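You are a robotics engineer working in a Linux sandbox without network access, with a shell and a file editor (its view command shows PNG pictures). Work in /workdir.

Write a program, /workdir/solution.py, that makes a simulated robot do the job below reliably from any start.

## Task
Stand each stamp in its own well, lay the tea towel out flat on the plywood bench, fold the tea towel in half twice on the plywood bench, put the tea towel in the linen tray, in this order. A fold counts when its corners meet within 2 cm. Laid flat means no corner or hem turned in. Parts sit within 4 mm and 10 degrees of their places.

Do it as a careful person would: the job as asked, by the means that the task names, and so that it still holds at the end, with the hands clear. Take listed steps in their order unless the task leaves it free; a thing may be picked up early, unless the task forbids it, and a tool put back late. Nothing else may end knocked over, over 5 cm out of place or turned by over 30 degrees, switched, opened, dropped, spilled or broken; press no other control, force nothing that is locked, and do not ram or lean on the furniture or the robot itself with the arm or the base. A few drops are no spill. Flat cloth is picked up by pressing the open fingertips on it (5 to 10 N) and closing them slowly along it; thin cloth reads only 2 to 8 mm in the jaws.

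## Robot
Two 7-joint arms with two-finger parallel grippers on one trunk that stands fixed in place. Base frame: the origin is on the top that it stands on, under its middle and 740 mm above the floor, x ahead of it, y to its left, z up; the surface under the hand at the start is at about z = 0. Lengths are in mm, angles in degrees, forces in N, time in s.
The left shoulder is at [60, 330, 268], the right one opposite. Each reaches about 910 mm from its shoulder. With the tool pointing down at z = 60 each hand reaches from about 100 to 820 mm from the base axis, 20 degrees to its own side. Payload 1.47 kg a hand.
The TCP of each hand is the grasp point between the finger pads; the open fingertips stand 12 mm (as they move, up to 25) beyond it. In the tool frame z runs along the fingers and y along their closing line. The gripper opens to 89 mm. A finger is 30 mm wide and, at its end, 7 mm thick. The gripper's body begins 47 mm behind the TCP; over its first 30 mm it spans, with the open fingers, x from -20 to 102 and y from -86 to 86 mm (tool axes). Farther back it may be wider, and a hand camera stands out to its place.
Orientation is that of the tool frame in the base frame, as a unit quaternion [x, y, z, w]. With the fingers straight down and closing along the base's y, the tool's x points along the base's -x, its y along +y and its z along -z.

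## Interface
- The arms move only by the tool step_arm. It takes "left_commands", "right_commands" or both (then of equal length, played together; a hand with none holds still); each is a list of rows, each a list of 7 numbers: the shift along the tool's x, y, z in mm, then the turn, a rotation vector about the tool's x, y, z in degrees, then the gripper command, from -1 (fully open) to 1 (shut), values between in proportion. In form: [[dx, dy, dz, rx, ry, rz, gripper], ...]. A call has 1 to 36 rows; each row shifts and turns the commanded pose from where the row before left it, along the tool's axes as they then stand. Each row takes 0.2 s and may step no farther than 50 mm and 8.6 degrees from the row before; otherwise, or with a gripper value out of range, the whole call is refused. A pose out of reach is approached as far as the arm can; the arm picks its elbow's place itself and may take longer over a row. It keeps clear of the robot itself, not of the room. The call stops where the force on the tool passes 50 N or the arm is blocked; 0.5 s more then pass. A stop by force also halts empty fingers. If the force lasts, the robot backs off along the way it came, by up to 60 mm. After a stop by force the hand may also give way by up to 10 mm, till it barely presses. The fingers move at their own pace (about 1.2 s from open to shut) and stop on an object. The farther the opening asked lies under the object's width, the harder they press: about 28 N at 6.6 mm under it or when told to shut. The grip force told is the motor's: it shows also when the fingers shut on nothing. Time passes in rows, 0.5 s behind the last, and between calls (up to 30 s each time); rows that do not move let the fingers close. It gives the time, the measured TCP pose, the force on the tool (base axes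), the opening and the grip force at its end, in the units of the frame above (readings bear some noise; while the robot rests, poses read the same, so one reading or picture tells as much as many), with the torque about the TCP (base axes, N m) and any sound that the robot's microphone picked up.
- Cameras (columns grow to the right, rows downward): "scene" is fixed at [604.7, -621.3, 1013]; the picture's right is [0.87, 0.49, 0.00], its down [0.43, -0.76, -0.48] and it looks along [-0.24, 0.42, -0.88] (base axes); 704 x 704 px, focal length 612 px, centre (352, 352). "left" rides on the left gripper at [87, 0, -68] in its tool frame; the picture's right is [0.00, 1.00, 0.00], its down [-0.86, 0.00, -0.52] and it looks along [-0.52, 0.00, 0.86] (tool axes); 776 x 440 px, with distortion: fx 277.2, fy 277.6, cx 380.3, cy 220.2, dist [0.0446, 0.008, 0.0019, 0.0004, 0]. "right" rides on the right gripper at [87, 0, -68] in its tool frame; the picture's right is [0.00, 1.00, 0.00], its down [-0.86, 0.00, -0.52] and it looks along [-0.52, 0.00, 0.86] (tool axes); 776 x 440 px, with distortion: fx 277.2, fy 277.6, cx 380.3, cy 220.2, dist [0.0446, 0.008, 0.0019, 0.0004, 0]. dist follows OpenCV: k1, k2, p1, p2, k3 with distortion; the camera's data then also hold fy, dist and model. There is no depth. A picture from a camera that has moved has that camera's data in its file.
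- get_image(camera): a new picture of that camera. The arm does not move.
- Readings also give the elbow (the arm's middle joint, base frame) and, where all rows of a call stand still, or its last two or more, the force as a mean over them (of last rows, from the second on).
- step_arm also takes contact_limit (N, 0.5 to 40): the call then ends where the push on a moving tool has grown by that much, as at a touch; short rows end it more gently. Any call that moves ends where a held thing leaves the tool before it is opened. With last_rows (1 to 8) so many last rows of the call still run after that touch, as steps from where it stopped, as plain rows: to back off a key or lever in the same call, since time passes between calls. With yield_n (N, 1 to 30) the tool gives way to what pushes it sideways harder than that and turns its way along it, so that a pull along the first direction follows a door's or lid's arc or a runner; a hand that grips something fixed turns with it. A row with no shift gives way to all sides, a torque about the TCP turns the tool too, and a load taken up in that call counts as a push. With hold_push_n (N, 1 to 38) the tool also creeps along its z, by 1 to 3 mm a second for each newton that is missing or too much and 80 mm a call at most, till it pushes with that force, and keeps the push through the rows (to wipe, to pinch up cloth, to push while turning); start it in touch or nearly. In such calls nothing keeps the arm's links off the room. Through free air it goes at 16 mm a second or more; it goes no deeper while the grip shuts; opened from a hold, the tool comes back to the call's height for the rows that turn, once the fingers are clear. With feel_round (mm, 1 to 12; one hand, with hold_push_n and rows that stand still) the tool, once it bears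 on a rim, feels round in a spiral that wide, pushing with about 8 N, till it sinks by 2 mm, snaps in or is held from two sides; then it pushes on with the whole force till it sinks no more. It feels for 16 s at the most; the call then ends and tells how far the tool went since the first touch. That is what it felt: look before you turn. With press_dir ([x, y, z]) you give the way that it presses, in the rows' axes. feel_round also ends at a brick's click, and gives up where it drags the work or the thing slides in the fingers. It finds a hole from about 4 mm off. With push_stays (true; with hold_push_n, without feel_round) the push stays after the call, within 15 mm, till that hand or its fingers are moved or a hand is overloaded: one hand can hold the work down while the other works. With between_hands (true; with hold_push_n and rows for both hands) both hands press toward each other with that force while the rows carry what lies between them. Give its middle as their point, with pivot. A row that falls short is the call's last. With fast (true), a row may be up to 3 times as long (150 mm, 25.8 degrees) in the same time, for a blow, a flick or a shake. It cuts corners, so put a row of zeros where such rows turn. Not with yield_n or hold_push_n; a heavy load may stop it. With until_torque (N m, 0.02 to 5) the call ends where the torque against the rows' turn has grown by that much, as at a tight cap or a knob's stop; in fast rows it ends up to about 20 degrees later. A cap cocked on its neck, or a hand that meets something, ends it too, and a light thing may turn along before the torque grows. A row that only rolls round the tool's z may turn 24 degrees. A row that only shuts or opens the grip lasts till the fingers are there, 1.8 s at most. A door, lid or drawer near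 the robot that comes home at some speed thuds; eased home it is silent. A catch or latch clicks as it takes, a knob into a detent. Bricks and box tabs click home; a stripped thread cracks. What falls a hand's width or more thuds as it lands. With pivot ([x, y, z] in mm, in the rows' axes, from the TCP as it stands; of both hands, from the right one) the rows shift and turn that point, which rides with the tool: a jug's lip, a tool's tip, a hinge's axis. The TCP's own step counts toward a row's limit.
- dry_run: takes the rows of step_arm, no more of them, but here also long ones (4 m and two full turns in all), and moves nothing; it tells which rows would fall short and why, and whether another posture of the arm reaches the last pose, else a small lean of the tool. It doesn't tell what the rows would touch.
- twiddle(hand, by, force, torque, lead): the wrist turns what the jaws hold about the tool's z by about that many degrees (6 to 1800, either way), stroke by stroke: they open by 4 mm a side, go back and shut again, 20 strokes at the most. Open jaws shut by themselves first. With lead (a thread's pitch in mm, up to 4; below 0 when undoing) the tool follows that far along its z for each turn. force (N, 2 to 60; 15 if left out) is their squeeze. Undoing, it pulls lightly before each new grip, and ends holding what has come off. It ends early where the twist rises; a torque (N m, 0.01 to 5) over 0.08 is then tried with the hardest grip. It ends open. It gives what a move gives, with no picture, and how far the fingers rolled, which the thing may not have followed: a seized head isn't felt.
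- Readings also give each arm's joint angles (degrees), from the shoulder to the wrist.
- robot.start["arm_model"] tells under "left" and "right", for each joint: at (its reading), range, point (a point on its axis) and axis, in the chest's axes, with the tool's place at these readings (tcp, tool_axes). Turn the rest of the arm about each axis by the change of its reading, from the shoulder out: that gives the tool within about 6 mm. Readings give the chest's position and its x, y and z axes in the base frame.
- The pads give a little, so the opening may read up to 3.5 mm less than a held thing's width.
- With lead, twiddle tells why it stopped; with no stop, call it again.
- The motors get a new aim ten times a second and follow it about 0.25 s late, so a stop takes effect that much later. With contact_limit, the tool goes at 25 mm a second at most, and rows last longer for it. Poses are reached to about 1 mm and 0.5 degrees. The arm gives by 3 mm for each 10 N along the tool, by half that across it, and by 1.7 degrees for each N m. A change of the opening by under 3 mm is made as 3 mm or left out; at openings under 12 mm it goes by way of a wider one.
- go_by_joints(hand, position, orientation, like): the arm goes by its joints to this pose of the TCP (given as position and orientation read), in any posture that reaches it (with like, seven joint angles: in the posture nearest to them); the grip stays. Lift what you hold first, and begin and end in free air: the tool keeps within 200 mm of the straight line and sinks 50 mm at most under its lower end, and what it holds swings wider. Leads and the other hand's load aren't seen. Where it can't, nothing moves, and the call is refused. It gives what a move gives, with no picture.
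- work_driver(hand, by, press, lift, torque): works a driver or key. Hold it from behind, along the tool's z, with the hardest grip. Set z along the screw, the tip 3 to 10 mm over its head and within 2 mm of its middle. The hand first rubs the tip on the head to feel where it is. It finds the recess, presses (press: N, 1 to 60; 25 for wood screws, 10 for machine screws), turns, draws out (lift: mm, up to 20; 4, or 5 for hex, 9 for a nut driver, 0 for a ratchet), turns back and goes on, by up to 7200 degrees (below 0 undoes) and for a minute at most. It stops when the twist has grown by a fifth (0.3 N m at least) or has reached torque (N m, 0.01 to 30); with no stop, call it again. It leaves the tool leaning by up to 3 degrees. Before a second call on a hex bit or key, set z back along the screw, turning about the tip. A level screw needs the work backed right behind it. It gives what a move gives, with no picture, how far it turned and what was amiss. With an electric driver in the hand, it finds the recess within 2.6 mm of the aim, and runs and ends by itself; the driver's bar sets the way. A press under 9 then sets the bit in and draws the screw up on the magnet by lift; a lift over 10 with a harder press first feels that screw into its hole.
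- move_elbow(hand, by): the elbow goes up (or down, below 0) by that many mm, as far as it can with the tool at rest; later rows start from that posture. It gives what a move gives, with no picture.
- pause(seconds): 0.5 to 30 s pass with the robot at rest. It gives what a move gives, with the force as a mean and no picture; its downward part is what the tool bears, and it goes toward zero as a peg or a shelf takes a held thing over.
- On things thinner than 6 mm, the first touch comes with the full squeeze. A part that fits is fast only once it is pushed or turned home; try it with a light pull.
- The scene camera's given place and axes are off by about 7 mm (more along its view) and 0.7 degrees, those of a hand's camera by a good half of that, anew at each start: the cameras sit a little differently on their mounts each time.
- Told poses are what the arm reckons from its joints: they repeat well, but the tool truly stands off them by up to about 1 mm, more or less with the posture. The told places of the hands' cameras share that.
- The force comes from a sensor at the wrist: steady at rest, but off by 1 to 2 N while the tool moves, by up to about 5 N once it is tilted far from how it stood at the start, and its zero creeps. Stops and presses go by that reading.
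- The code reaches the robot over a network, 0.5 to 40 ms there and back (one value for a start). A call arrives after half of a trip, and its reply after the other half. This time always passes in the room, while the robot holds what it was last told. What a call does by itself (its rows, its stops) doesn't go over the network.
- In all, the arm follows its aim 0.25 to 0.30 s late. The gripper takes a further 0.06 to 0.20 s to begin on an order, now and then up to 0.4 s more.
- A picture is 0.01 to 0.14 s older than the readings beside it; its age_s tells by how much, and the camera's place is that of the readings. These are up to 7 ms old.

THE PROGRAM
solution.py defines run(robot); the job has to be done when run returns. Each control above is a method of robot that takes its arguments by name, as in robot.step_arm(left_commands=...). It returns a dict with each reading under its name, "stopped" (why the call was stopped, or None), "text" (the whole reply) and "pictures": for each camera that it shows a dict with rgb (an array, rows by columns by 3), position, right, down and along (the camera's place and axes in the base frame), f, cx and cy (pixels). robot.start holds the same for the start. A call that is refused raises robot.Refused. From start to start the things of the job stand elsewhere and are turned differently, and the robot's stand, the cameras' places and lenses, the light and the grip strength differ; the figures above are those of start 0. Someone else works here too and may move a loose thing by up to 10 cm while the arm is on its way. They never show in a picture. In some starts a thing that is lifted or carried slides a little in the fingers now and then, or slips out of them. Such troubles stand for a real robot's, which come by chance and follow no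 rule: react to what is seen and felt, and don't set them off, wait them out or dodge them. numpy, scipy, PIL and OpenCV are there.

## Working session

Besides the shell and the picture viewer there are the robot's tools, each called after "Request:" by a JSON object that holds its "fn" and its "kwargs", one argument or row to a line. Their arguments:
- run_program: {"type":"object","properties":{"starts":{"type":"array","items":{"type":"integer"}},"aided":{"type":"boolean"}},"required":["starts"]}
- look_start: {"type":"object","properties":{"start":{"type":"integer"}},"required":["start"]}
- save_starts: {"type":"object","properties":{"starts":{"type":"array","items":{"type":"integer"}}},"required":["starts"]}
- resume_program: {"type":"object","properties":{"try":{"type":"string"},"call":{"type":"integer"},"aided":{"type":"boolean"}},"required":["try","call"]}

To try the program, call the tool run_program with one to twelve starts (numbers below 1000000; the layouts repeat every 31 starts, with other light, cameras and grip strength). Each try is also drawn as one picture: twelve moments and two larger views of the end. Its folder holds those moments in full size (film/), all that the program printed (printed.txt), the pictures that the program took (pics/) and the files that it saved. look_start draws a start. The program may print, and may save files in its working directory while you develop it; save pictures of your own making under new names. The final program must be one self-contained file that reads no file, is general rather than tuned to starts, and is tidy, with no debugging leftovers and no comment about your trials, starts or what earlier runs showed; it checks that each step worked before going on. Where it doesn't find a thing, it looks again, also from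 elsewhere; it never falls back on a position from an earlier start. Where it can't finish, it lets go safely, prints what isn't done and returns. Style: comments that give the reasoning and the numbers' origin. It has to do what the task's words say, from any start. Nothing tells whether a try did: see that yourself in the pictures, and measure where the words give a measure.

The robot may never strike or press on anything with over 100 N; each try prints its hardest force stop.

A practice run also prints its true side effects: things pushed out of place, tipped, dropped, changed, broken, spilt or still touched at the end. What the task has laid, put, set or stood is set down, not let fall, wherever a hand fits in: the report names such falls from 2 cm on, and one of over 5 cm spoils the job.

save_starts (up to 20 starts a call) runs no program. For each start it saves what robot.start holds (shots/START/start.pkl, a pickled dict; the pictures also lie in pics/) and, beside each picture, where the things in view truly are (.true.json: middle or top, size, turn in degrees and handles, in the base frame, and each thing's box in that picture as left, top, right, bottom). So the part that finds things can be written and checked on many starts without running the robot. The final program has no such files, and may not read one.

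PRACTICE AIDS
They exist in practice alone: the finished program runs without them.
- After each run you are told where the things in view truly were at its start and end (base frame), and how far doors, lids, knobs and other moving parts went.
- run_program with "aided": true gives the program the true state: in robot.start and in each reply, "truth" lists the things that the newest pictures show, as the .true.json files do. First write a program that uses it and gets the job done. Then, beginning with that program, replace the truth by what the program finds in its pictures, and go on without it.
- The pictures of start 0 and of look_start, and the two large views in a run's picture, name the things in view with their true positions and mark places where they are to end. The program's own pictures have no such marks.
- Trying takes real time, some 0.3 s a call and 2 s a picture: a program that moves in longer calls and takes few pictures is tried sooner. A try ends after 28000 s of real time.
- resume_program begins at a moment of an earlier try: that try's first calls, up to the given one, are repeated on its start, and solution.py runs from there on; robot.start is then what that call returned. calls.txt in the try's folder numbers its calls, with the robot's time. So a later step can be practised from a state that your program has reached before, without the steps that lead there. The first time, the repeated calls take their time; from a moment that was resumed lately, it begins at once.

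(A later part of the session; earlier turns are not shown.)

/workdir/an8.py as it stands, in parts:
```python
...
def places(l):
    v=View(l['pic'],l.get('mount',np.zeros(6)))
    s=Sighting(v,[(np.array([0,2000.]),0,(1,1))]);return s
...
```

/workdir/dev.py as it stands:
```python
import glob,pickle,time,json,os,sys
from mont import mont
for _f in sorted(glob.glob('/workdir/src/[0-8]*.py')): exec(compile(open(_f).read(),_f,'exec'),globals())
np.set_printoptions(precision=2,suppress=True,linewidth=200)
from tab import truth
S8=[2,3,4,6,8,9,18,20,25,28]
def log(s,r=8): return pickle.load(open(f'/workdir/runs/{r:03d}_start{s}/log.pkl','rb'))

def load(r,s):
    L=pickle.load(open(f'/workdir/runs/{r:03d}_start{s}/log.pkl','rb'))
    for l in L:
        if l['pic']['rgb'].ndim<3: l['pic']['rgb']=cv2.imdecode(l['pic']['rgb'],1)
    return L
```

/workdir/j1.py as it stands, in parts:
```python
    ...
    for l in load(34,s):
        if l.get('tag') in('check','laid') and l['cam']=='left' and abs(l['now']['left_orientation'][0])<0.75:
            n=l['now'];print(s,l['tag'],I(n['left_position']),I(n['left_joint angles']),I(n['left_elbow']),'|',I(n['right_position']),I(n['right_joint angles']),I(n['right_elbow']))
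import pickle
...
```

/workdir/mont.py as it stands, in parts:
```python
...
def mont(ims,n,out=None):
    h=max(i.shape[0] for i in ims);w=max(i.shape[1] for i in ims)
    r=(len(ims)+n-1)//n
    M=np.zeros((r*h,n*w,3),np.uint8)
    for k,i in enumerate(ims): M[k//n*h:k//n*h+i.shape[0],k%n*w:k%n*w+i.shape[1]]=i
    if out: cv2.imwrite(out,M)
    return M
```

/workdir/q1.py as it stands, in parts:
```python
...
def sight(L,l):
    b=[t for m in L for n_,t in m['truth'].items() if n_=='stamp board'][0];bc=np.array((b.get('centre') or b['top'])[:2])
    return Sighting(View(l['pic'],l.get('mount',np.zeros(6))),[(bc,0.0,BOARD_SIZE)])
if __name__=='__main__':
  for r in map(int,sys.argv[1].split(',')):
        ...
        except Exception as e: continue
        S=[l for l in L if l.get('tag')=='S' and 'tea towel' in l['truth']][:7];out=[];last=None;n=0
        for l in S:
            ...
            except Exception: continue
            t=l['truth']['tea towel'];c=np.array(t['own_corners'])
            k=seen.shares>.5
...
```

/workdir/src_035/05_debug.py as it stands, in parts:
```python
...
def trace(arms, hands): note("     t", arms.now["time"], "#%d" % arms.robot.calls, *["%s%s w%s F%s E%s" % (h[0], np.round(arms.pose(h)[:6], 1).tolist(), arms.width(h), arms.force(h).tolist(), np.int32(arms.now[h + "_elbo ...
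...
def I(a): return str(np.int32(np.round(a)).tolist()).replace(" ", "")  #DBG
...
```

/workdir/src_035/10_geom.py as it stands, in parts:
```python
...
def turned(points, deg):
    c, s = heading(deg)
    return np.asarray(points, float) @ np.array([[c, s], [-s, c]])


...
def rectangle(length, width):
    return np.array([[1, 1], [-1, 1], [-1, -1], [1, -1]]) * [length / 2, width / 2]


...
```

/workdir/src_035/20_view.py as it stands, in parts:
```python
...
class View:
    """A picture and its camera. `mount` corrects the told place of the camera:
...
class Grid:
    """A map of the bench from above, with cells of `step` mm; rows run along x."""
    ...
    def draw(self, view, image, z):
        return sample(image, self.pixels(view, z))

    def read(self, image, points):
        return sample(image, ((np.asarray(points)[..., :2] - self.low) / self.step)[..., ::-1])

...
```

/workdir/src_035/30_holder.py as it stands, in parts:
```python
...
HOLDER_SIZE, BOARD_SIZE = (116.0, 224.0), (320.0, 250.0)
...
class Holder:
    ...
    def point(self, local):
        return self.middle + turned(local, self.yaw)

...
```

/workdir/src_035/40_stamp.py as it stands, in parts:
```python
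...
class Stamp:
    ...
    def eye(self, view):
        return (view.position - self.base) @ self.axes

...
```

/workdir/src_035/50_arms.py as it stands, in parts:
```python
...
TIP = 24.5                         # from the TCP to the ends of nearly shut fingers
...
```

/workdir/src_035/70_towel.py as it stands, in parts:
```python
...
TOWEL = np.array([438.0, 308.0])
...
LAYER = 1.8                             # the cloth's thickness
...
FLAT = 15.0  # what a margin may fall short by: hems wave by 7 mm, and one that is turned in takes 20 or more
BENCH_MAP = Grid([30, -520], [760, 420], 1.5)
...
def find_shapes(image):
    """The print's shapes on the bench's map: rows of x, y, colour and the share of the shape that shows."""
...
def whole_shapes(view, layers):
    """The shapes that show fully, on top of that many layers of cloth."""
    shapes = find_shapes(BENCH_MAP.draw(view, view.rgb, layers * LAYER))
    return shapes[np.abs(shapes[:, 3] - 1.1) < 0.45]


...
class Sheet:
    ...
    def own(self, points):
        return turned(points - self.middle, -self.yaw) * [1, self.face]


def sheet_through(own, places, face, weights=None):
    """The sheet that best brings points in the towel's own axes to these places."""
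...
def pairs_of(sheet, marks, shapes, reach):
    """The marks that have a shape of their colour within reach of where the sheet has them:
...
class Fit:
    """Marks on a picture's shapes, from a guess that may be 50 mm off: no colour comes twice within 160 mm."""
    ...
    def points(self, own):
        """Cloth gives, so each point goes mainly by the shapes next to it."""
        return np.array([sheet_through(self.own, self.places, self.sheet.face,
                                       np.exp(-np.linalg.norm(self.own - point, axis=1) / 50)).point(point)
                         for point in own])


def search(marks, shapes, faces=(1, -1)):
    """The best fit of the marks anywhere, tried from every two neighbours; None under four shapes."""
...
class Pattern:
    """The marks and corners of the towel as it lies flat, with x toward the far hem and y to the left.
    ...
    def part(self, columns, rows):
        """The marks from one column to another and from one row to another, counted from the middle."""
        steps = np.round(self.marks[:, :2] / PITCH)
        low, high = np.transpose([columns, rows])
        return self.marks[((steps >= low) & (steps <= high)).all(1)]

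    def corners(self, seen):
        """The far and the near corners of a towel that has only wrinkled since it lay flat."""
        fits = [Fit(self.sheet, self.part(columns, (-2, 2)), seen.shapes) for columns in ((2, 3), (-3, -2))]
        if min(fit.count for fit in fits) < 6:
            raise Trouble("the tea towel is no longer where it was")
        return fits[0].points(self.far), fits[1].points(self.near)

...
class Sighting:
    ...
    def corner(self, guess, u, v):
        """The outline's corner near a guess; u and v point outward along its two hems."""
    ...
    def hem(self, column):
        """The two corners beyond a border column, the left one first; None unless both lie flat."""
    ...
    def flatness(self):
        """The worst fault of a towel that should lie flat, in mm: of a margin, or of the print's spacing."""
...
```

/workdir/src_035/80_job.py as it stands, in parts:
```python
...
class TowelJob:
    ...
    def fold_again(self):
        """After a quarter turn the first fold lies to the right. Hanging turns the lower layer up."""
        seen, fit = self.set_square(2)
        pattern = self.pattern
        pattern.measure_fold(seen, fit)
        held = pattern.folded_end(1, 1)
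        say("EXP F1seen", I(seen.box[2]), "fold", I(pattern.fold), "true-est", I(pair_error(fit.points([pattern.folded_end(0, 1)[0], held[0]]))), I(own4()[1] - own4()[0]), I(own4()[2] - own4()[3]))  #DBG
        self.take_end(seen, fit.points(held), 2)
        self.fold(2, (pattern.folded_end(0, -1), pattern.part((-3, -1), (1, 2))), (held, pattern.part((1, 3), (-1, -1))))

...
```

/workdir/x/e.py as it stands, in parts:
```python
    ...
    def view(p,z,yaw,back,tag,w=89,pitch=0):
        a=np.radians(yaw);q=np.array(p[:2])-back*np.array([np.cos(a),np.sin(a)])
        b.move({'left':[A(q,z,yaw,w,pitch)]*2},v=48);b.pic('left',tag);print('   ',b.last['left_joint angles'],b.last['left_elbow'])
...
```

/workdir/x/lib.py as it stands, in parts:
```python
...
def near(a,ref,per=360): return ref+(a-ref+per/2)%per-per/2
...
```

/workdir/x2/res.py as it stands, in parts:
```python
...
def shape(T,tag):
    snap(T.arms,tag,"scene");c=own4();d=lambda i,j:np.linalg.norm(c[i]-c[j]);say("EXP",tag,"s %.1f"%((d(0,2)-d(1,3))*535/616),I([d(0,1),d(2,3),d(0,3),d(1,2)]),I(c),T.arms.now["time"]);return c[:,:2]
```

View /workdir/v/a.jpg

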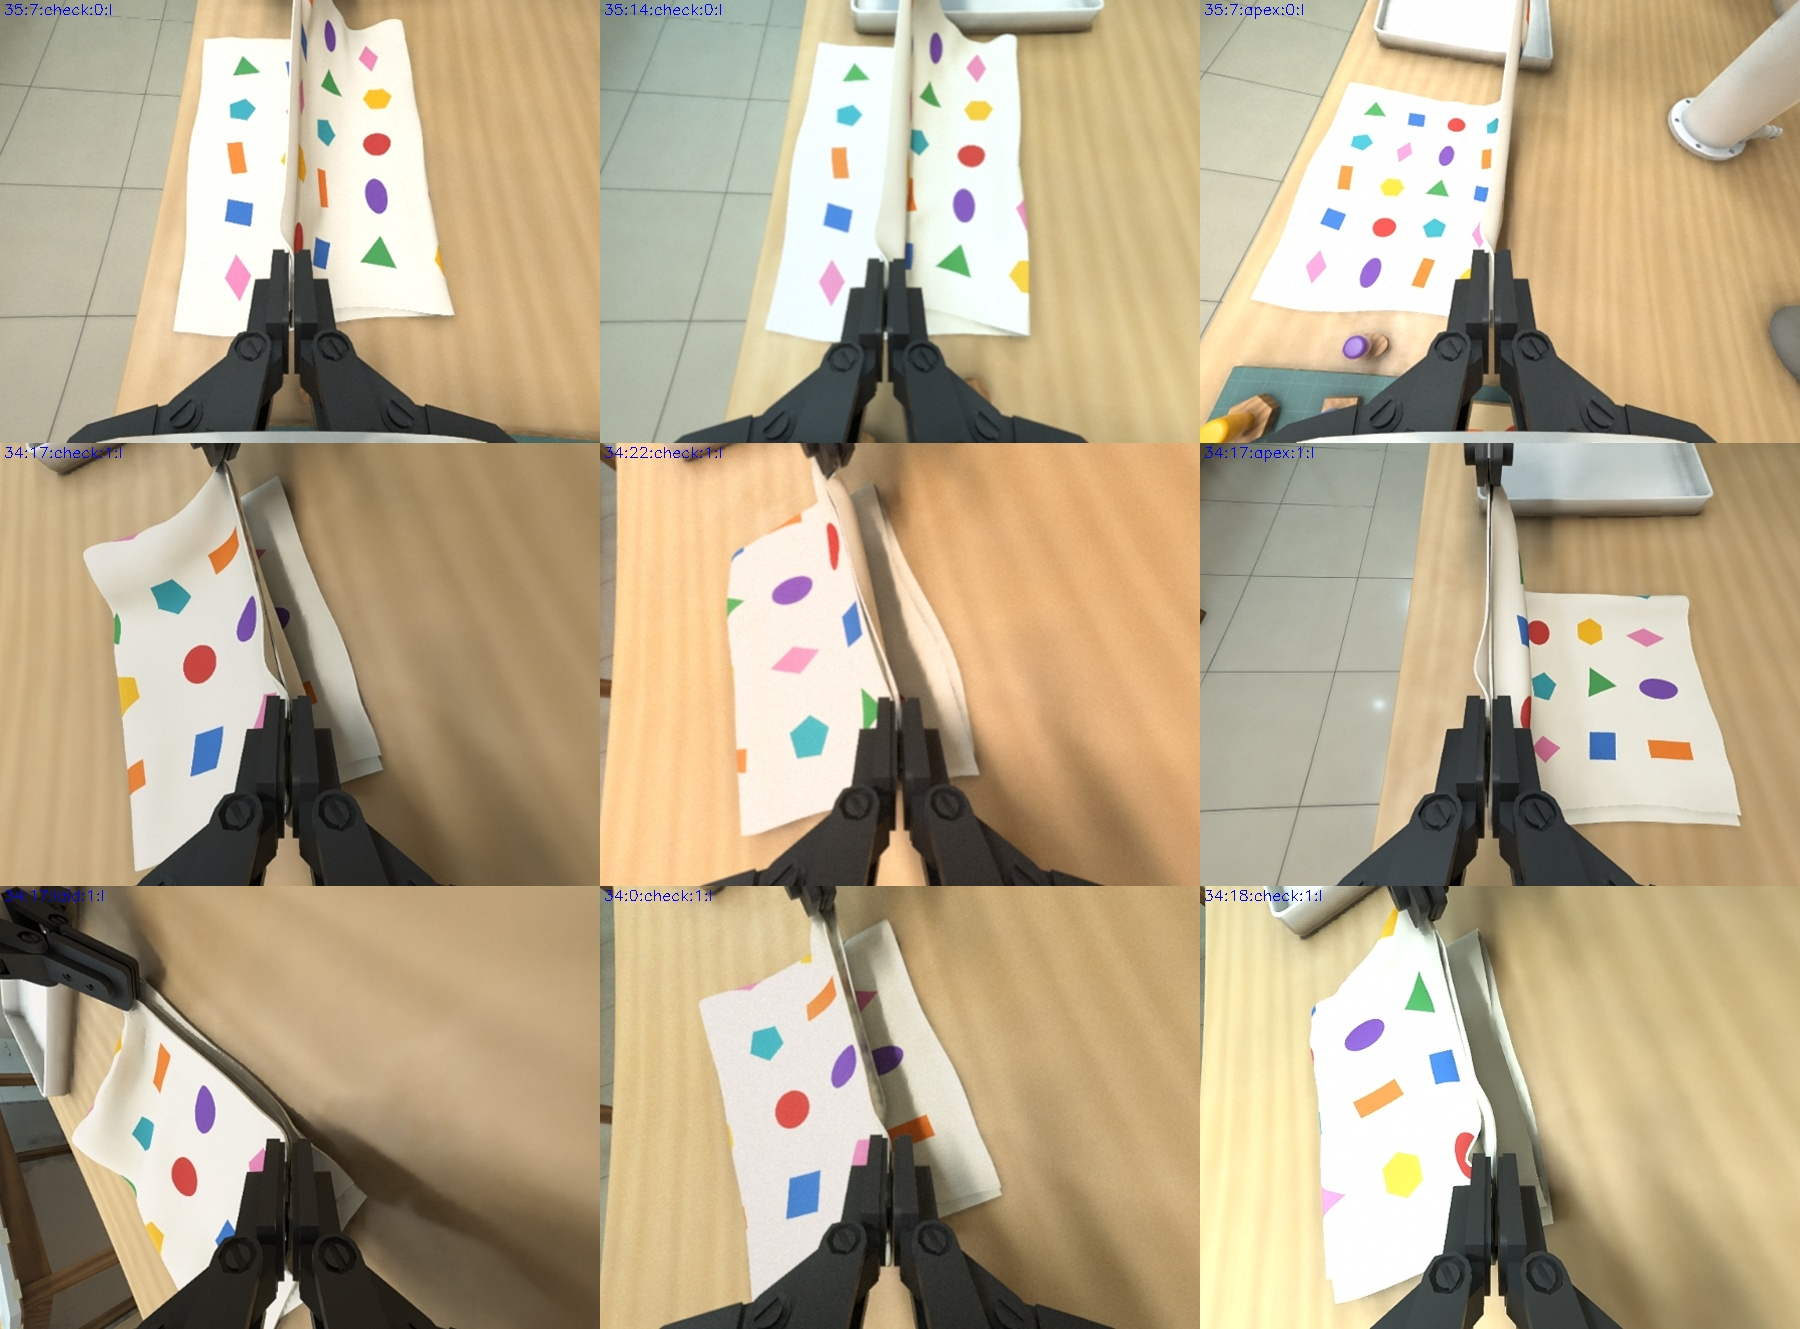

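```bash
cd /workdir && cat > r3.py <<'E'
from q1 import *
import re
def V_(l): return View(l['pic'],l.get('mount',np.zeros(6)))
def T_(l): return np.array(l['truth']['tea towel']['own_corners'],float)
def prep(r,s):
    L=load(r,s);tags=[l.get('tag') for l in L]
    if 'folded' not in tags: return None
    a=tags.index('apex');f=tags.index('folded');S=[l for l in L[:a] if l.get('tag')=='S']
    b=[t for m in L for n_,t in m['truth'].items() if n_=='stamp board'][0];bc=np.array((b.get('centre') or b['top'])[:2]);F=bc[0]+199
    seens=[sight(L,l).trace(F,[(bc,0.0,BOARD_SIZE)]) for l in S[-2:]]
    return L,tags,a,f,S[-2:],seens,F
def row(view,sheet,marks,z):
    shapes=whole_shapes(view,z/LAYER);own,pl=pairs_of(sheet,marks,shapes,45)
    if len(own)<2: return None
    a=(own-own.mean(0))@[1,1j];b=(pl-pl.mean(0))@[1,1j];lam=abs((b*np.conj(a)).sum())/(abs(a)**2).sum()
    cam=view.position;h=cam[2]-(cam[2]-z)/lam
    return own,pl,cam[:2]+(pl-cam[:2])/lam,h
if __name__=='__main__':
  for s in (4,7,27,2,13,6,14,21):
    L,tags,a,f,S,seens,F=prep(35,s)
    pre=seens[0] if seens[0].flatness()<=FLAT and s!=2 else seens[1]
    column=max((0,6),key=lambda c:pre.places[5*c:5*c+5,0].mean());P=Pattern(pre,pre.hem(column),pre.hem(6-column))
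    post=seens[1];far,near=P.corners(post);old=P.far.copy(),P.near.copy()
    ideal=rectangle(*TOWEL)[[0,3,1,2]];new=[]
    for k,(cols,g) in enumerate((((2,3),far),((-3,-2),near))):
        fit=Fit(P.sheet,P.part(cols,(-2,2)),post.shapes)
        for i in range(2):
            c=ideal[2*k+i];u,v=[fit.sheet.point(np.sign(c)*ax)-fit.sheet.middle for ax in np.eye(2)]
            new.append(c+turned(post.corner(g[i],u,v)-fit.points([c])[0],-fit.sheet.yaw))
    new=np.array(new);print(s,'dev before',I(np.vstack(old)-ideal),'after',I(new-ideal))
    idx=[i for i in range(a,f) if tags[i]=='check'][-1];ap=L[idx-1];ck=L[idx]
    fin=T_(L[f]);tc=T_(ck);low=np.argsort(tc[:,2])[:2];low=low[np.argsort(-tc[low,1])];hi=np.array([1,0,3,2])[low]
    for name,(pf,pn) in (('old',old),('new',(new[:2],new[2:]))):
        g=sheet_through(pn,T_(ap)[low,:2],-1);fa=Fit(g,P.part((-3,-2),(-2,2)),whole_shapes(V_(ap),1));ca=fa.points(pn)
        fc=Fit(fa.sheet,P.part((-3,-3),(-2,2)),whole_shapes(V_(ck),1));cc=fc.points(pn)
        laid=sheet_through(pf,cc,1);own,pl,cor,h=row(V_(ck),laid,P.part((1,1),(-2,2)),5.4)
        top=sheet_through(own,cor,1);top0=sheet_through(own,pl,1)
        print('   ',name,'apex err',I(T_(ap)[low,:2]-ca),'check err',I(tc[low,:2]-cc),fc.count,'moved',I(tc[low,:2]-T_(ap)[low,:2]),'h %.0f'%h,'pred',I(top.point(pf)-cc),'raw',I(top0.point(pf)-cc),'med',I((cor-laid.point(own)).mean(0)),'FINAL',I(fin[hi,:2]-fin[low,:2]))
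E
python3 r3.py
```

```text
4 dev before [[-3,-5],[3,-5],[1,1],[1,6]] after [[-1,1],[0,-5],[-1,1],[2,5]]
    old apex err [[-2,0],[-3,1]] check err [[-2,-1],[-2,0]] 5 moved [[5,0],[-4,0]] h 1 pred [[-25,12],[1,12]] raw [[-24,15],[3,15]] med [-13,-2] FINAL [[0,5],[11,2]]
    new apex err [[-4,0],[-2,3]] check err [[-4,-1],[0,2]] 5 moved [[5,0],[-4,0]] h 1 pred [[-25,18],[-1,13]] raw [[-24,21],[1,15]] med [-13,3] FINAL [[0,5],[11,2]]
7 dev before [[5,6],[-3,3],[0,-6],[1,-2]] after [[4,7],[-1,-1],[1,-1],[-1,0]]
    old apex err [[-3,4],[1,1]] check err [[-1,4],[0,1]] 5 moved [[-7,1],[8,1]] h 3 pred [[4,-20],[-31,-24]] raw [[5,-18],[-30,-22]] med [-14,-3] FINAL [[14,-8],[-5,-7]]
    new apex err [[-1,-1],[-1,0]] check err [[1,-1],[-2,-1]] 5 moved [[-7,1],[8,1]] h 3 pred [[5,-24],[-32,-29]] raw [[6,-22],[-31,-27]] med [-14,-7] FINAL [[14,-8],[-5,-7]]
27 dev before [[7,3],[-3,4],[-1,-4],[2,-2]] after [[4,4],[-1,-1],[1,-3],[1,1]]
    old apex err [[-1,5],[2,7]] check err [[-1,5],[2,7]] 5 moved [[-5,0],[7,0]] h 5 pred [[1,-24],[-34,-18]] raw [[1,-23],[-33,-18]] med [-16,-3] FINAL [[7,-6],[-7,-7]]
    new apex err [[1,4],[0,4]] check err [[1,3],[0,5]] 5 moved [[-5,0],[7,0]] h 5 pred [[-1,-24],[-35,-26]] raw [[0,-24],[-34,-25]] med [-17,-7] FINAL [[7,-6],[-7,-7]]
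2 dev before [[5,4],[1,2],[-1,-5],[3,-2]] after [[4,4],[0,2],[1,-4],[0,-1]]
    old apex err [[-3,0],[1,4]] check err [[-4,-1],[1,4]] 5 moved [[-2,0],[3,0]] h 3 pred [[-3,-14],[-22,-15]] raw [[-3,-13],[-21,-14]] med [-13,-5] FINAL [[12,-2],[-2,-6]]
    new apex err [[-1,-1],[-2,3]] check err [[-2,-2],[-1,3]] 5 moved [[-2,0],[3,0]] h 3 pred [[-2,-15],[-25,-17]] raw [[-1,-14],[-24,-15]] med [-14,-4] FINAL [[12,-2],[-2,-6]]
13 dev before [[-1,4],[-3,5],[-2,-2],[-7,-4]] after [[-1,3],[-4,2],[0,0],[-5,-4]]
    old apex err [[-5,4],[-7,0]] check err [[-3,4],[-10,-2]] 5 moved [[-5,0],[6,0]] h 0 pred [[-7,-3],[-30,-3]] raw [[-5,1],[-28,0]] med [-19,9] FINAL [[8,-3],[-1,-1]]
    new apex err [[-3,2],[-5,0]] check err [[-1,2],[-9,-1]] 5 moved [[-5,0],[6,0]] h 0 pred [[-4,-5],[-29,-6]] raw [[-3,-2],[-27,-3]] med [-18,7] FINAL [[8,-3],[-1,-1]]
6 dev before [[-3,3],[-4,4],[-4,-3],[-8,1]] after [[-2,3],[-2,3],[0,3],[-7,1]]
    old apex err [[-10,1],[-4,0]] check err [[-8,1],[-7,-1]] 5 moved [[-4,0],[5,0]] h 3 pred [[-8,2],[-27,-3]] raw [[-7,4],[-26,-2]] med [-18,10] FINAL [[15,-2],[-1,-5]]
    new apex err [[-6,-5],[-4,1]] check err [[-5,-6],[-6,0]] 5 moved [[-4,0],[5,0]] h 3 pred [[-3,-3],[-25,-4]] raw [[-2,-2],[-24,-2]] med [-15,8] FINAL [[15,-2],[-1,-5]]
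14 dev before [[7,5],[-3,3],[0,-7],[3,-5]] after [[4,6],[-1,-1],[1,-2],[0,-4]]
    old apex err [[-2,-1],[0,-3]] check err [[-1,0],[-1,-3]] 5 moved [[-9,0],[8,1]] h 4 pred [[4,-21],[-35,-22]] raw [[4,-20],[-34,-21]] med [-17,-1] FINAL [[5,-7],[-14,-4]]
    new apex err [[-1,-5],[-2,-4]] check err [[0,-4],[-3,-4]] 5 moved [[-9,0],[8,1]] h 4 pred [[2,-25],[-36,-28]] raw [[3,-23],[-35,-26]] med [-18,-7] FINAL [[5,-7],[-14,-4]]
21 dev before [[1,4],[-3,5],[0,-5],[2,-1]] after [[1,6],[-2,0],[1,-1],[-1,1]]
    old apex err [[-2,4],[3,2]] check err [[0,4],[2,4]] 5 moved [[-5,0],[6,1]] h 1 pred [[-3,-21],[-29,-19]] raw [[-1,-18],[-28,-16]] med [-16,-6] FINAL [[12,-6],[-3,-6]]
    new apex err [[-1,0],[0,0]] check err [[1,0],[-1,2]] 5 moved [[-5,0],[6,1]] h 1 pred [[-2,-23],[-32,-26]] raw [[0,-20],[-30,-23]] med [-17,-9] FINAL [[12,-6],[-3,-6]]
```

```bash
cd /workdir && cat > r4.py <<'E'
from r3 import *
for r,S in ((35,(4,7,27,2,13,6,14,21)),(34,(0,1,17,22,3,6,12,18))):
  for s in S:
    L=load(r,s);tags=[l.get('tag') for l in L];f=tags.index('folded');
    held=[i for i in range(f,len(L)) if tags[i]=='held'];ap=[i for i in range(f,len(L)) if tags[i]=='apex'][0];ck=ap+1;held=[i for i in held if i<ap][-1]
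    end=[i for i in range(ck,len(L)) if tags[i] in('folded','F1')][0]
    ta,tc,tf=T_(L[ap]),T_(L[ck]),T_(L[end]);low=np.sort(np.argsort(ta[:,2])[:2]);hi=np.sort(np.argsort(ta[:,2])[2:]);sg=np.array([1 if r==35 else -1,1])
    n=L[ck]['now'];R=Rotation.from_quat(n['left_orientation']).as_matrix();tip=np.array(n['left_position'])+TIP*R[:,2]
    txt=open('runs/%03d_start%d/notes.txt'%(r,s)).read().split('EXP F1seen',1)[1];m=re.search(r'EXP lay .*',txt).group(0)
    print(r,s,m[8:60].ljust(52),'lying moved',I((tc[low,:2].mean(0)-ta[low,:2].mean(0))*sg),I((tf[low,:2].mean(0)-tc[low,:2].mean(0))*sg),'held-lying at check',I((tc[hi,:2].mean(0)-tc[low,:2].mean(0))*sg),'z',I(tc[hi,2].mean()),'FINAL',I((tf[hi,:2].mean(0)-tf[low,:2].mean(0))*sg),'tip',I(tip))
E
python3 r4.py
```

```text
35 4 8 over -3 [5,-11] (3, '[-4,-11]') 432.0              lying moved [0,0] [0,0] held-lying at check [-64,-8] z 83 FINAL [10,-6] tip [567,18,73]
35 7 8 over -28 [-32,-24] (3, '[-28,5]') 471.0            lying moved [2,0] [0,1] held-lying at check [-66,-23] z 84 FINAL [-3,-18] tip [576,-24,73]
35 27 8 over -21 [-31,-12] (3, '[-18,1]') 527.1            lying moved [2,0] [0,0] held-lying at check [-64,-22] z 82 FINAL [0,-20] tip [581,120,72]
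35 2 14 over -24 [-32,-16] (3, '[-21,1]') 507.1           lying moved [8,0] [6,-4] held-lying at check [-64,-14] z 87 FINAL [-12,2] tip [526,77,73]
35 13 14 over -25 [-18,-34] (3, '[-24,-2]') 463.5          lying moved [-6,0] [2,-2] held-lying at check [-50,-16] z 84 FINAL [-3,4] tip [564,17,74]
35 6 8 over -12 False (0, 0) 468.0                        lying moved [-12,0] [0,0] held-lying at check [-54,-20] z 84 FINAL [6,-6] tip [472,0,72]
35 14 20 over -5 [-20,18] (2, '[-5,-3]') 435.9             lying moved [0,0] [0,0] held-lying at check [-54,-16] z 82 FINAL [-2,-8] tip [587,64,73]
35 21 20 over 0 [-10,10] (3, '[3,2]') 439.7                lying moved [4,0] [0,-1] held-lying at check [-56,-16] z 86 FINAL [4,-13] tip [587,24,73]
34 0 24 over -13 [-13,-14] (3, '[-13,-9]') 451.0          lying moved [10,-1] [-1,2] held-lying at check [-44,-2] z 78 FINAL [-6,8] tip [351,39,58]
34 1 24 over 2 [-7,15] (3, '[2,-3]') 468.9                lying moved [3,0] [0,-1] held-lying at check [-42,0] z 68 FINAL [-8,6] tip [415,90,57]
34 17 32 over 0 [2,-1] (3, '[0,-9]') 384.5                 lying moved [9,0] [-2,1] held-lying at check [-31,-7] z 76 FINAL [4,2] tip [390,-63,58]
34 22 32 over 0 [0,0] (3, '[0,5]') 452.1                   lying moved [1,0] [0,0] held-lying at check [-28,-9] z 68 FINAL [4,-7] tip [397,53,58]
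34 3 24 over -12 False (1, '[-18,-8]') 516.7              lying moved [6,0] [1,0] held-lying at check [-32,-4] z 72 FINAL [-2,6] tip [346,-71,58]
34 6 24 over 0 [5,-5] (3, '[1,-13]') 471.4                lying moved [12,-1] [3,-6] held-lying at check [-44,-4] z 76 FINAL [16,-8] tip [300,-8,58]Traceback (most recent call last):
  File "/workdir/r4.py", line 6, in <module>
    end=[i for i in range(ck,len(L)) if tags[i] in('folded','F1')][0]
        ~~~~~~~~~~~~~~~~~~~~~~~~~~~~~~~~~~~~~~~~~~~~~~~~~~~~~~~~~~^^^
IndexError: list index out of range
```

```bash
cd /workdir && cat > r5.py <<'E'
from r3 import *
ims=[]
for r,s in ((35,27),(35,14),(35,21),(35,7),(34,17),(34,22),(34,0),(31,27)):
    L=load(r,s);l=[l for l in L if l.get('tag')=='F2'][0];v=V_(l);t=l['truth']['tea towel'];m=np.array(t['centre'][:2]);H=160;G=Grid(m-H,m+H,2*H/450)
    im=np.ascontiguousarray(np.uint8(G.draw(v,v.rgb,7.))[::-1,::-1,::-1])
    def P(c): p=(np.array(c[:2])-G.low)/G.step;return int(im.shape[1]-1-p[1]),int(im.shape[0]-1-p[0])
    sh=find_shapes(BENCH_MAP.draw(v,v.rgb,4*LAYER));sh=sh[np.linalg.norm(sh[:,:2]-m,axis=1)<150]
    for x in sh: cv2.putText(im,'%d %.1f'%(x[2],x[3]),P(x),0,.45,(0,0,0))
    for i,c in enumerate(t['own_corners']): cv2.circle(im,P(c),3,(0,0,255),-1)
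    cv2.putText(im,'%d/%d'%(r,s),(3,14),0,.5,(255,0,0));ims.append(im)
mont(ims,4,'v/a.jpg')
E
python3 r5.py
```

```text
(no output)
```

View /workdir/v/a.jpg

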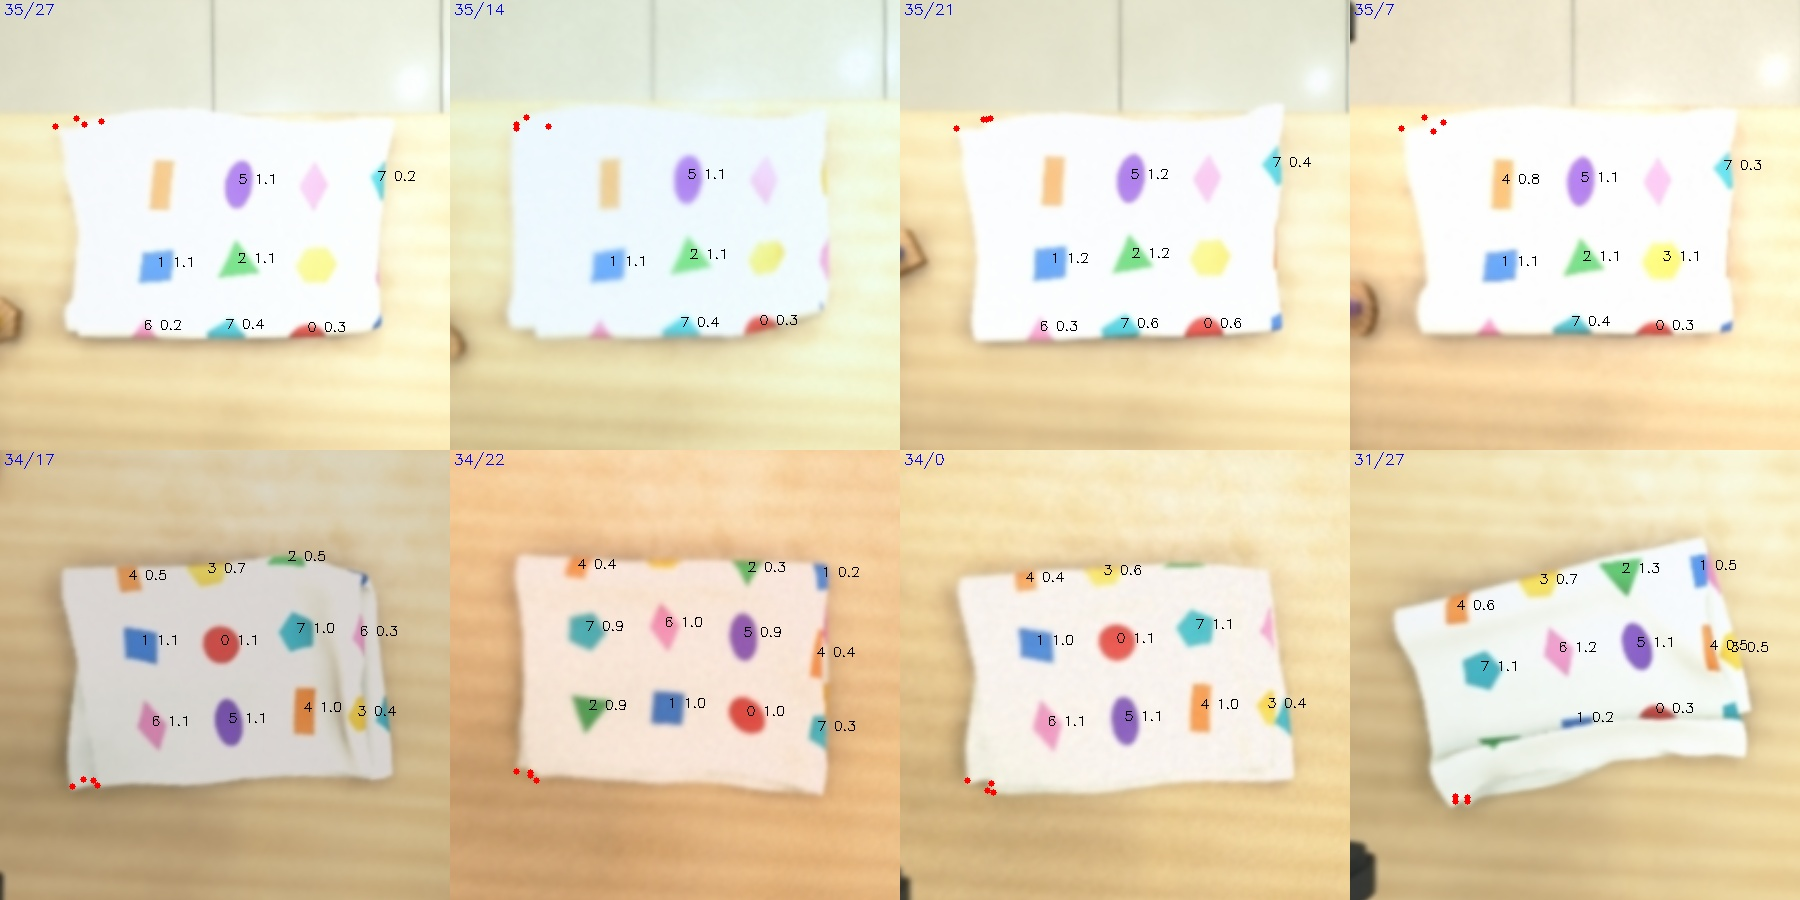

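```bash
cd /workdir && sed -n '/def upper_marks/,/def fold_again/p;/# ---- into the tray/,/def run/p' src_034/80_job.py; sed -n '/def take_end/,/def hang/p' src_034/80_job.py | tail -12
```

```text
    def upper_marks(self, layers):
        """The marks that lie on top after one fold, or after two."""
        return self.pattern.part((1, 3), (-2, 2)) if layers == 2 else self.pattern.part((-3, -1), (-2, -1))

    def set_square(self, layers):
        """Turn the folded towel, clear of the front edge, till the end to be taken faces that edge.
        Returns a sighting of it there, and the fit of its upper layer."""
        middle, yaw, back = (TOWEL * [0.25, 0], 90, 205) if layers == 2 else (TOWEL / -4, 180, 150)
        place, marks = self.at(back, 0)[0], self.upper_marks(layers)
        for _ in range(4):
            seen = self.look(place[0], layers)
            fit = search(marks, seen.shapes, (1,))
            if fit is None or fit.count < 0.6 * len(marks):
                raise Undone("the tea towel doesn't lie folded")
            point, turn = fit.sheet.point(middle), nearest(yaw - fit.sheet.yaw, 0)
            if abs(turn) < 15 and not seen.overhangs and np.abs(point - place).max() < 30:
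                return seen, fit
            # The two fingertips stand along the longer side, or the cloth wrinkles round them.
            self.cloth.slide({RIGHT: point}, nearest(-90 - turn, easy_yaw(RIGHT, place) - turn / 2, 180), 80.0, layers,
                             [[*place - point, 0, 0]] + [[0, 0, TWIST * turn / 2, 0]] * 2, seen.shapes)
        raise Trouble("the tea towel couldn't be turned")

    def fold_again(self):
    # ---- into the tray

    def put_in_tray(self):
        """The packet hangs from its open end, so its layers can't slip apart. Its lower end is set
        into the near end of the tray, and the rest is laid along it."""
        seen, fit = self.set_square(4)
        corner = self.pattern.folded_end(1, lower=True)[0]
        corners = fit.points([corner, corner * [1, 0]])
        say("EXP F2seen", I(seen.box[2]), gaps(), "true-est", I(own4()[:, :2] - corners[0]), fit.count)  #DBG
        length = TOWEL[0] / 2 - 9
        top, end = length + TRAY_RIM + 18, length - 115
        self.find_tray()
        # The left hand has to reach the tray's far end, and to keep clear of the right arm at its near end.
        near, far = (self.tray[0] - self.tray_shift + turned([ahead, 56], self.tray[1]) for ahead in (-118, end))
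        ahead = max(NEAREST_CROSSING - near[0], 0)
        x, y = far + [ahead, 0] - SHOULDER[LEFT]
        self.place_tray([ahead, max(-y - np.sqrt(LEANING_REACH ** 2 - x ** 2), 0)], 8)
        self.take_end(seen, corners, 4)
        tips, span = self.cloth.tips(), self.cloth.span() - 2

        def over(ahead, z, lean, roll, tilt=None):
            middle, yaw, _ = self.tray
            tilt = 25 * ramp(middle[0] + ahead, 330, 200) if tilt is None else tilt  # room for the elbows
            return pair_at(middle + turned([ahead, 8], yaw), yaw + 90, span), z, lean, roll, tilt, yaw

        above = over(-118, top, 50, 60)
        self.cloth.carry([(tips, 20, 55), (tips - [25, 0], 70, 55, 24), (tips - [85, 0], 150, 55, 48),
                          (tips - [130, 0], top, 55, 60), above], 22.0)
        box, score = spot_tray(self.arms.look(LEFT), self.tray[0], 130)  # it may have been moved meanwhile
        tw("overtray", mount=self.arms.mount[LEFT], tray=self.tray); note("EXP overtray", box[0] - self.tray[0], round(score, 2))  #DBG
        if score > 0.45 and np.linalg.norm(box[0] - self.tray[0]) > 12:
            self.tray = box
            self.cloth.carry([above, over(-118, top, 50, 60)], 15.0)
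        stretch = -20 * ramp(np.linalg.norm(over(end, 0, 0, 0)[0][0] - SHOULDER[LEFT]), 740, LEANING_REACH)
        self.cloth.carry([over(-112, length + 12, 50, 60), over(-85, length - 12, 50, 60), over(end - 130, length * 0.66, 50, 60),
                          over(end - 60, 70, 45, 30, stretch * 0.7), over(end - 12, 32, 40, 0, stretch)], 14.0)
        self.cloth.carry([over(end, 15, 40, 0, stretch)], 5.0, contact_limit=4)
        snap(self.arms, "laid", "scene"); note("EXP laid", gaps())  #DBG
        self.cloth.drop_corners(26)

    def check_tray(self):
        """The packet's print has to lie smooth, and so that the packet is within the tray's walls."""
        view = self.look_down(RIGHT, self.tray[0], -90, 400)
        tw("T", top=0, tray=self.tray); report(self, "T", heading(self.tray[1]), heading(self.tray[1] + 90))  #DBG
        self.tray = spot_tray(view, self.tray[0], 130)[0]
        fit = search(self.upper_marks(4), whole_shapes(view, 4 + TRAY_FLOOR / LAYER), (1,))
        say("EXP in tray", fit and fit.count, fit and box_distance(fit.sheet.point(rectangle(*TOWEL / 2) - TOWEL / 4), self.tray))  #DBG
        if fit is None or box_distance(fit.sheet.point(rectangle(*TOWEL / 2) - TOWEL / 4), self.tray).max() > 0:
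            raise Hopeless("the tea towel doesn't lie well in the tray")

    def run(self):
        fit = Fit(motion, marks, whole_shapes(self.arms.look(LEFT), layers))
        tw("out", mount=self.arms.mount[LEFT], marks=marks, motion=(motion.middle, motion.yaw))  #DBG
        if fit.count < 3:
            raise Trouble("the tea towel didn't slide to the edge")
        ends = fit.points(corners)
        note("EXP out", fit.count, len(marks), I(ends - motion.point(corners)), "true", I(near_true(self, ends) - ends))  #DBG
        if np.abs(ends - motion.point(corners))[:, 0].max() > (12 if layers == 1 else 7):
            raise Trouble("the tea towel didn't slide to the edge")
        self.cloth.take_corners(self.front, ends[:, 1], BITE[layers])
        return fit.sheet

    def hang(self):
```

```bash
cd /workdir && for s in 17 22 1 3 0; do echo "=== $s"; awk '/EXP F2seen/{f=1} f' runs/034_start$s/notes.txt | grep -v "short time" | grep -E "TRUTH|EXP|TROUBLE" | head -24 | cut -c1-200; done
```

```text
=== 17
EXP F2seen [228,159] [19, 7, 18, 12, 13, 7] true-est [[12,4],[-7,6],[2,2],[-5,4]] 6
EXP tray (array([ 434., -486.]), -1) 0.95 [-3. -2.]
EXP wall 4.1 [ 0.  59.4]
EXP tray (array([ 436., -430.]), -1) 0.95 [-3. -4.]
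  TRUTH hover (0.26, 38.0, [[634, -97, 10], [615, -95, 9], [624, -99, 1], [617, -97, 2]])
EXP hover 6 6 6
  TRUTH out (0.27, 38.0, [[688, -71, 2], [669, -73, 8], [675, -75, -9], [671, -74, -1]])
EXP out 5 7 [[-2,3],[1,3]] true [[0,1],[-3,156]]
  TRUTH held (0.26, 38.0, [[687, -78, 24], [669, -80, 23], [675, -79, 19], [669, -78, 20]])
EXP jaws l 6.4 [[9,3,-35],[-9,4,-33],[-3,0,-32],[-9,0,-33]]
EXP jaws r 5.6 []
EXP hold [6.4, 5.6]
EXP hold [4.1, 5.2]
  TRUTH overtray (0.08, 281.0, [[322, -354, 281], [312, -347, 267], [319, -352, 270], [314, -347, 266]])
EXP overtray [2. 2.] 0.68
EXP hold [4.3, 5.6]
EXP hold [4.3, 5.2]
  TRUTH laid (0.24, 48.0, [[528, -356, 48], [514, -357, 41], [522, -356, 41], [514, -356, 39]])
EXP laid [15, 8, 16, 8, 9, 2]
EXP unwound left [17.9, -23.9, 0.0, 128.3, 0.0, 75.4, -42.0]
  TRUTH T (0.26, 36.0, [[551, -346, 11], [535, -346, 10], [543, -348, 5], [535, -344, 6]])
EXP T D [8,-4,-1] A [16,-2,5] B [0,-2,4] MAX 16
EXP in tray 6 [-27.6 -33.3 -27.7 -26.8]
EXP tray (array([ 437., -429.]), -1) 0.91 [-2. -3.]
=== 22
EXP F2seen [222,163] [10, 4, 14, 5, 11, 6] true-est [[7,-2],[-3,1],[-3,2],[-5,6]] 6
EXP tray (array([ 410., -369.]), -10) 0.95 [0. 4.]
  TRUTH hover (0.27, 27.0, [[631, 27, 2], [621, 30, 1], [621, 31, 6], [619, 35, 4]])
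EXP hover 6 6 7
  TRUTH out (0.26, 27.0, [[685, 49, -3], [674, 49, -3], [675, 51, 5], [672, 54, 4]])
EXP out 4 5 [[-4,3],[-2,1]] true [[-4,1],[5,158]]
  TRUTH held (0.26, 27.0, [[684, 42, 22], [672, 42, 22], [677, 41, 24], [670, 46, 27]])
EXP jaws l 4.3 [[3,3,-31],[-9,3,-31],[-4,5,-32],[-11,5,-38]]
EXP jaws r 6.4 []
EXP hold [4.3, 6.4]
EXP hold [4.1, 5.6]
  TRUTH overtray (0.07, 275.0, [[308, -273, 275], [304, -267, 267], [304, -270, 272], [301, -260, 270]])
EXP overtray [ 2. -4.] 0.7
EXP hold [4.1, 5.6]
EXP hold [4.3, 5.6]
  TRUTH laid (0.24, 43.0, [[511, -310, 42], [501, -308, 38], [506, -311, 41], [496, -305, 43]])
EXP laid [10, 11, 15, 6, 5, 7]
EXP unwound left [17.9, -23.8, 0.0, 128.3, 0.0, 75.3, -41.9]
  TRUTH T (0.26, 24.0, [[532, -301, 6], [523, -297, 5], [522, -302, 10], [518, -292, 8]])
EXP T D [-10,2,-1] A [-15,6,2] B [-10,-3,4] MAX 16
EXP in tray 6 [-29.7 -36.3 -19.1 -23.4]
=== 1
EXP F2seen [224,171] [18, 10, 7, 23, 8, 13] true-est [[1,9],[-16,16],[2,1],[-6,8]] 6
EXP tray (array([ 458., -360.]), 24) 0.94 [-1. -1.]
  TRUTH hover (0.27, 23.0, [[622, 66, 1], [605, 73, 1], [623, 58, 3], [615, 65, 4]])
EXP hover 5 5 6
  TRUTH out (0.27, 24.0, [[676, 85, -1], [658, 88, 1], [679, 77, 1], [670, 82, 3]])
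EXP out 3 4 [[-4,5],[0,4]] true [[2,-1],[-1,154]]
  TRUTH held (0.26, 24.0, [[672, 83, 14], [662, 93, 1], [684, 73, 10], [672, 79, 13]])
EXP jaws l 8.2 [[-8,-5,-35],[-18,-21,-35],[4,-2,-24],[-8,-3,-31]]
EXP jaws r 2.6 []
EXP hold [8.2, 2.6]
EXP hold [3.3, 2.6]
  TRUTH overtray (0.1, 268.0, [[312, -328, 260], [431, -413, 115], [324, -343, 260], [311, -332, 256]])
EXP overtray [ 2. -1.] 0.7
EXP hold [3.3, 2.6]
EXP hold [3.3, 2.6]
  TRUTH laid (0.27, 41.0, [[497, -252, 40], [515, -361, 5], [516, -255, 30], [499, -256, 35]])
EXP laid [115, 17, 6, 108, 21, 110]
EXP unwound left [17.8, -23.7, 0.2, 128.1, 0.0, 75.6, -42.0]
  TRUTH T (0.28, 40.0, [[502, -229, 5], [515, -361, 5], [518, -244, 8], [502, -235, 7]])
EXP T D [-42,-126,0] A [-2,-5,2] B [9,-20,3] MAX 132
EXP in tray 6 [-25.6 -32.5 -28.6 -23.4]
=== 3
EXP F2seen [227,160] [33, 13, 30, 20, 27, 14] true-est [[16,-9],[-14,5],[1,7],[-10,-1]] 5
EXP tray (array([ 368., -459.]), -9) 0.94 [-2.  3.]
EXP wall 3.8 [ 0. 10.]
EXP tray (array([ 367., -448.]), -9) 0.92 [-5.  1.]
  TRUTH hover (0.27, 26.0, [[592, -108, 17], [562, -94, 15], [577, -92, 1], [566, -100, 3]])
EXP hover 4 4 5
  TRUTH out (0.26, 26.0, [[648, -78, -8], [618, -72, 8], [619, -68, -18], [618, -78, -6]])
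EXP out 3 5 [[1,2],[4,2]] true [[-3,6],[14,154]]
  TRUTH held (0.27, 27.0, [[646, -84, 23], [614, -82, 25], [628, -76, 26], [627, -79, 26]])
EXP jaws l 3.8 [[16,5,-29],[-16,6,-31],[-2,3,-37],[-3,5,-34]]
EXP jaws r 10.2 []
EXP hold [3.8, 10.2]
EXP hold [3.8, 5.1]
  TRUTH overtray (0.08, 279.0, [[275, -361, 279], [257, -341, 264], [270, -347, 274], [267, -347, 272]])
EXP overtray [-40.   8.] 0.5
EXP hold [3.8, 5.1]
EXP hold [3.8, 5.8]
EXP hold [3.8, 5.1]
  TRUTH laid (0.24, 52.0, [[440, -386, 47], [410, -380, 39], [424, -377, 46], [422, -379, 45]])
EXP laid [31, 3, 19, 15, 18, 13]
EXP unwound left [18.0, -23.8, -0.1, 128.2, 0.0, 75.4, -42.1]
  TRUTH T (0.27, 49.0, [[458, -377, 12], [429, -371, 13], [447, -368, 5], [443, -368, 7]])
EXP T D [4,1,-2] A [16,-6,5] B [-13,-5,6] MAX 29
EXP in tray 6 [  3.2 -43.4 -18.6  20.7]
=== 0
EXP F2seen [226,159] [17, 4, 21, 8, 17, 8] true-est [[10,0],[-7,5],[-3,10],[-7,12]] 5
EXP tray (array([ 383., -429.]), 21) 0.94 [-3. -3.]
  TRUTH hover (0.27, 34.0, [[580, -3, 6], [563, 2, 6], [567, 7, 1], [563, 9, 2]])
EXP hover 4 4 6
  TRUTH out (0.27, 34.0, [[635, 26, 1], [618, 27, 6], [618, 34, -7], [617, 34, 2]])
EXP out 3 4 [[1,3],[2,2]] true [[6,1],[5,157]]
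  TRUTH held (0.26, 33.0, [[634, 19, 23], [618, 17, 24], [616, 25, 26], [613, 26, 28]])
EXP jaws l 3.6 [[7,3,-32],[-9,5,-31],[-11,2,-39],[-14,3,-41]]
EXP jaws r 11.2 []
EXP hold [3.6, 11.2]
EXP hold [3.6, 7.9]
  TRUTH overtray (0.08, 273.0, [[257, -396, 273], [244, -394, 266], [243, -386, 269], [238, -384, 266]])
EXP overtray [-40. -13.] 0.54
TROUBLE 2 the left arm fell short 563.3
  TRUTH trouble (0.07, 273.0, [[243, -400, 273], [230, -397, 266], [230, -390, 269], [224, -388, 267]])
  TRUTH F2 (0.22, 38.0, [[228, 19, 3], [232, 18, 1], [259, 39, 6], [247, 35, 2]])
  TRUTH hover (0.22, 38.0, [[228, 19, 3], [232, 18, 1], [259, 39, 6], [247, 35, 2]])
EXP hover 2 3 3
  TRUTH F2 (0.22, 42.0, [[628, 2, 3], [623, 4, -2], [608, -73, 1], [622, -28, 0]])
  TRUTH hover (0.22, 42.0, [[628, 2, 3], [623, 4, -2], [608, -73, 1], [622, -28, 0]])
EXP hover 3 5 6
  TRUTH F2 (0.23, 42.0, [[637, 17, -3], [632, 20, -8], [616, -56, 0], [630, -13, -1]])
TROUBLE 2 the tea towel doesn't lie folded 657.0
  TRUTH trouble (0.23, 42.0, [[637, 17, -3], [632, 20, -8], [616, -56, 0], [630, -13, -1]])
```

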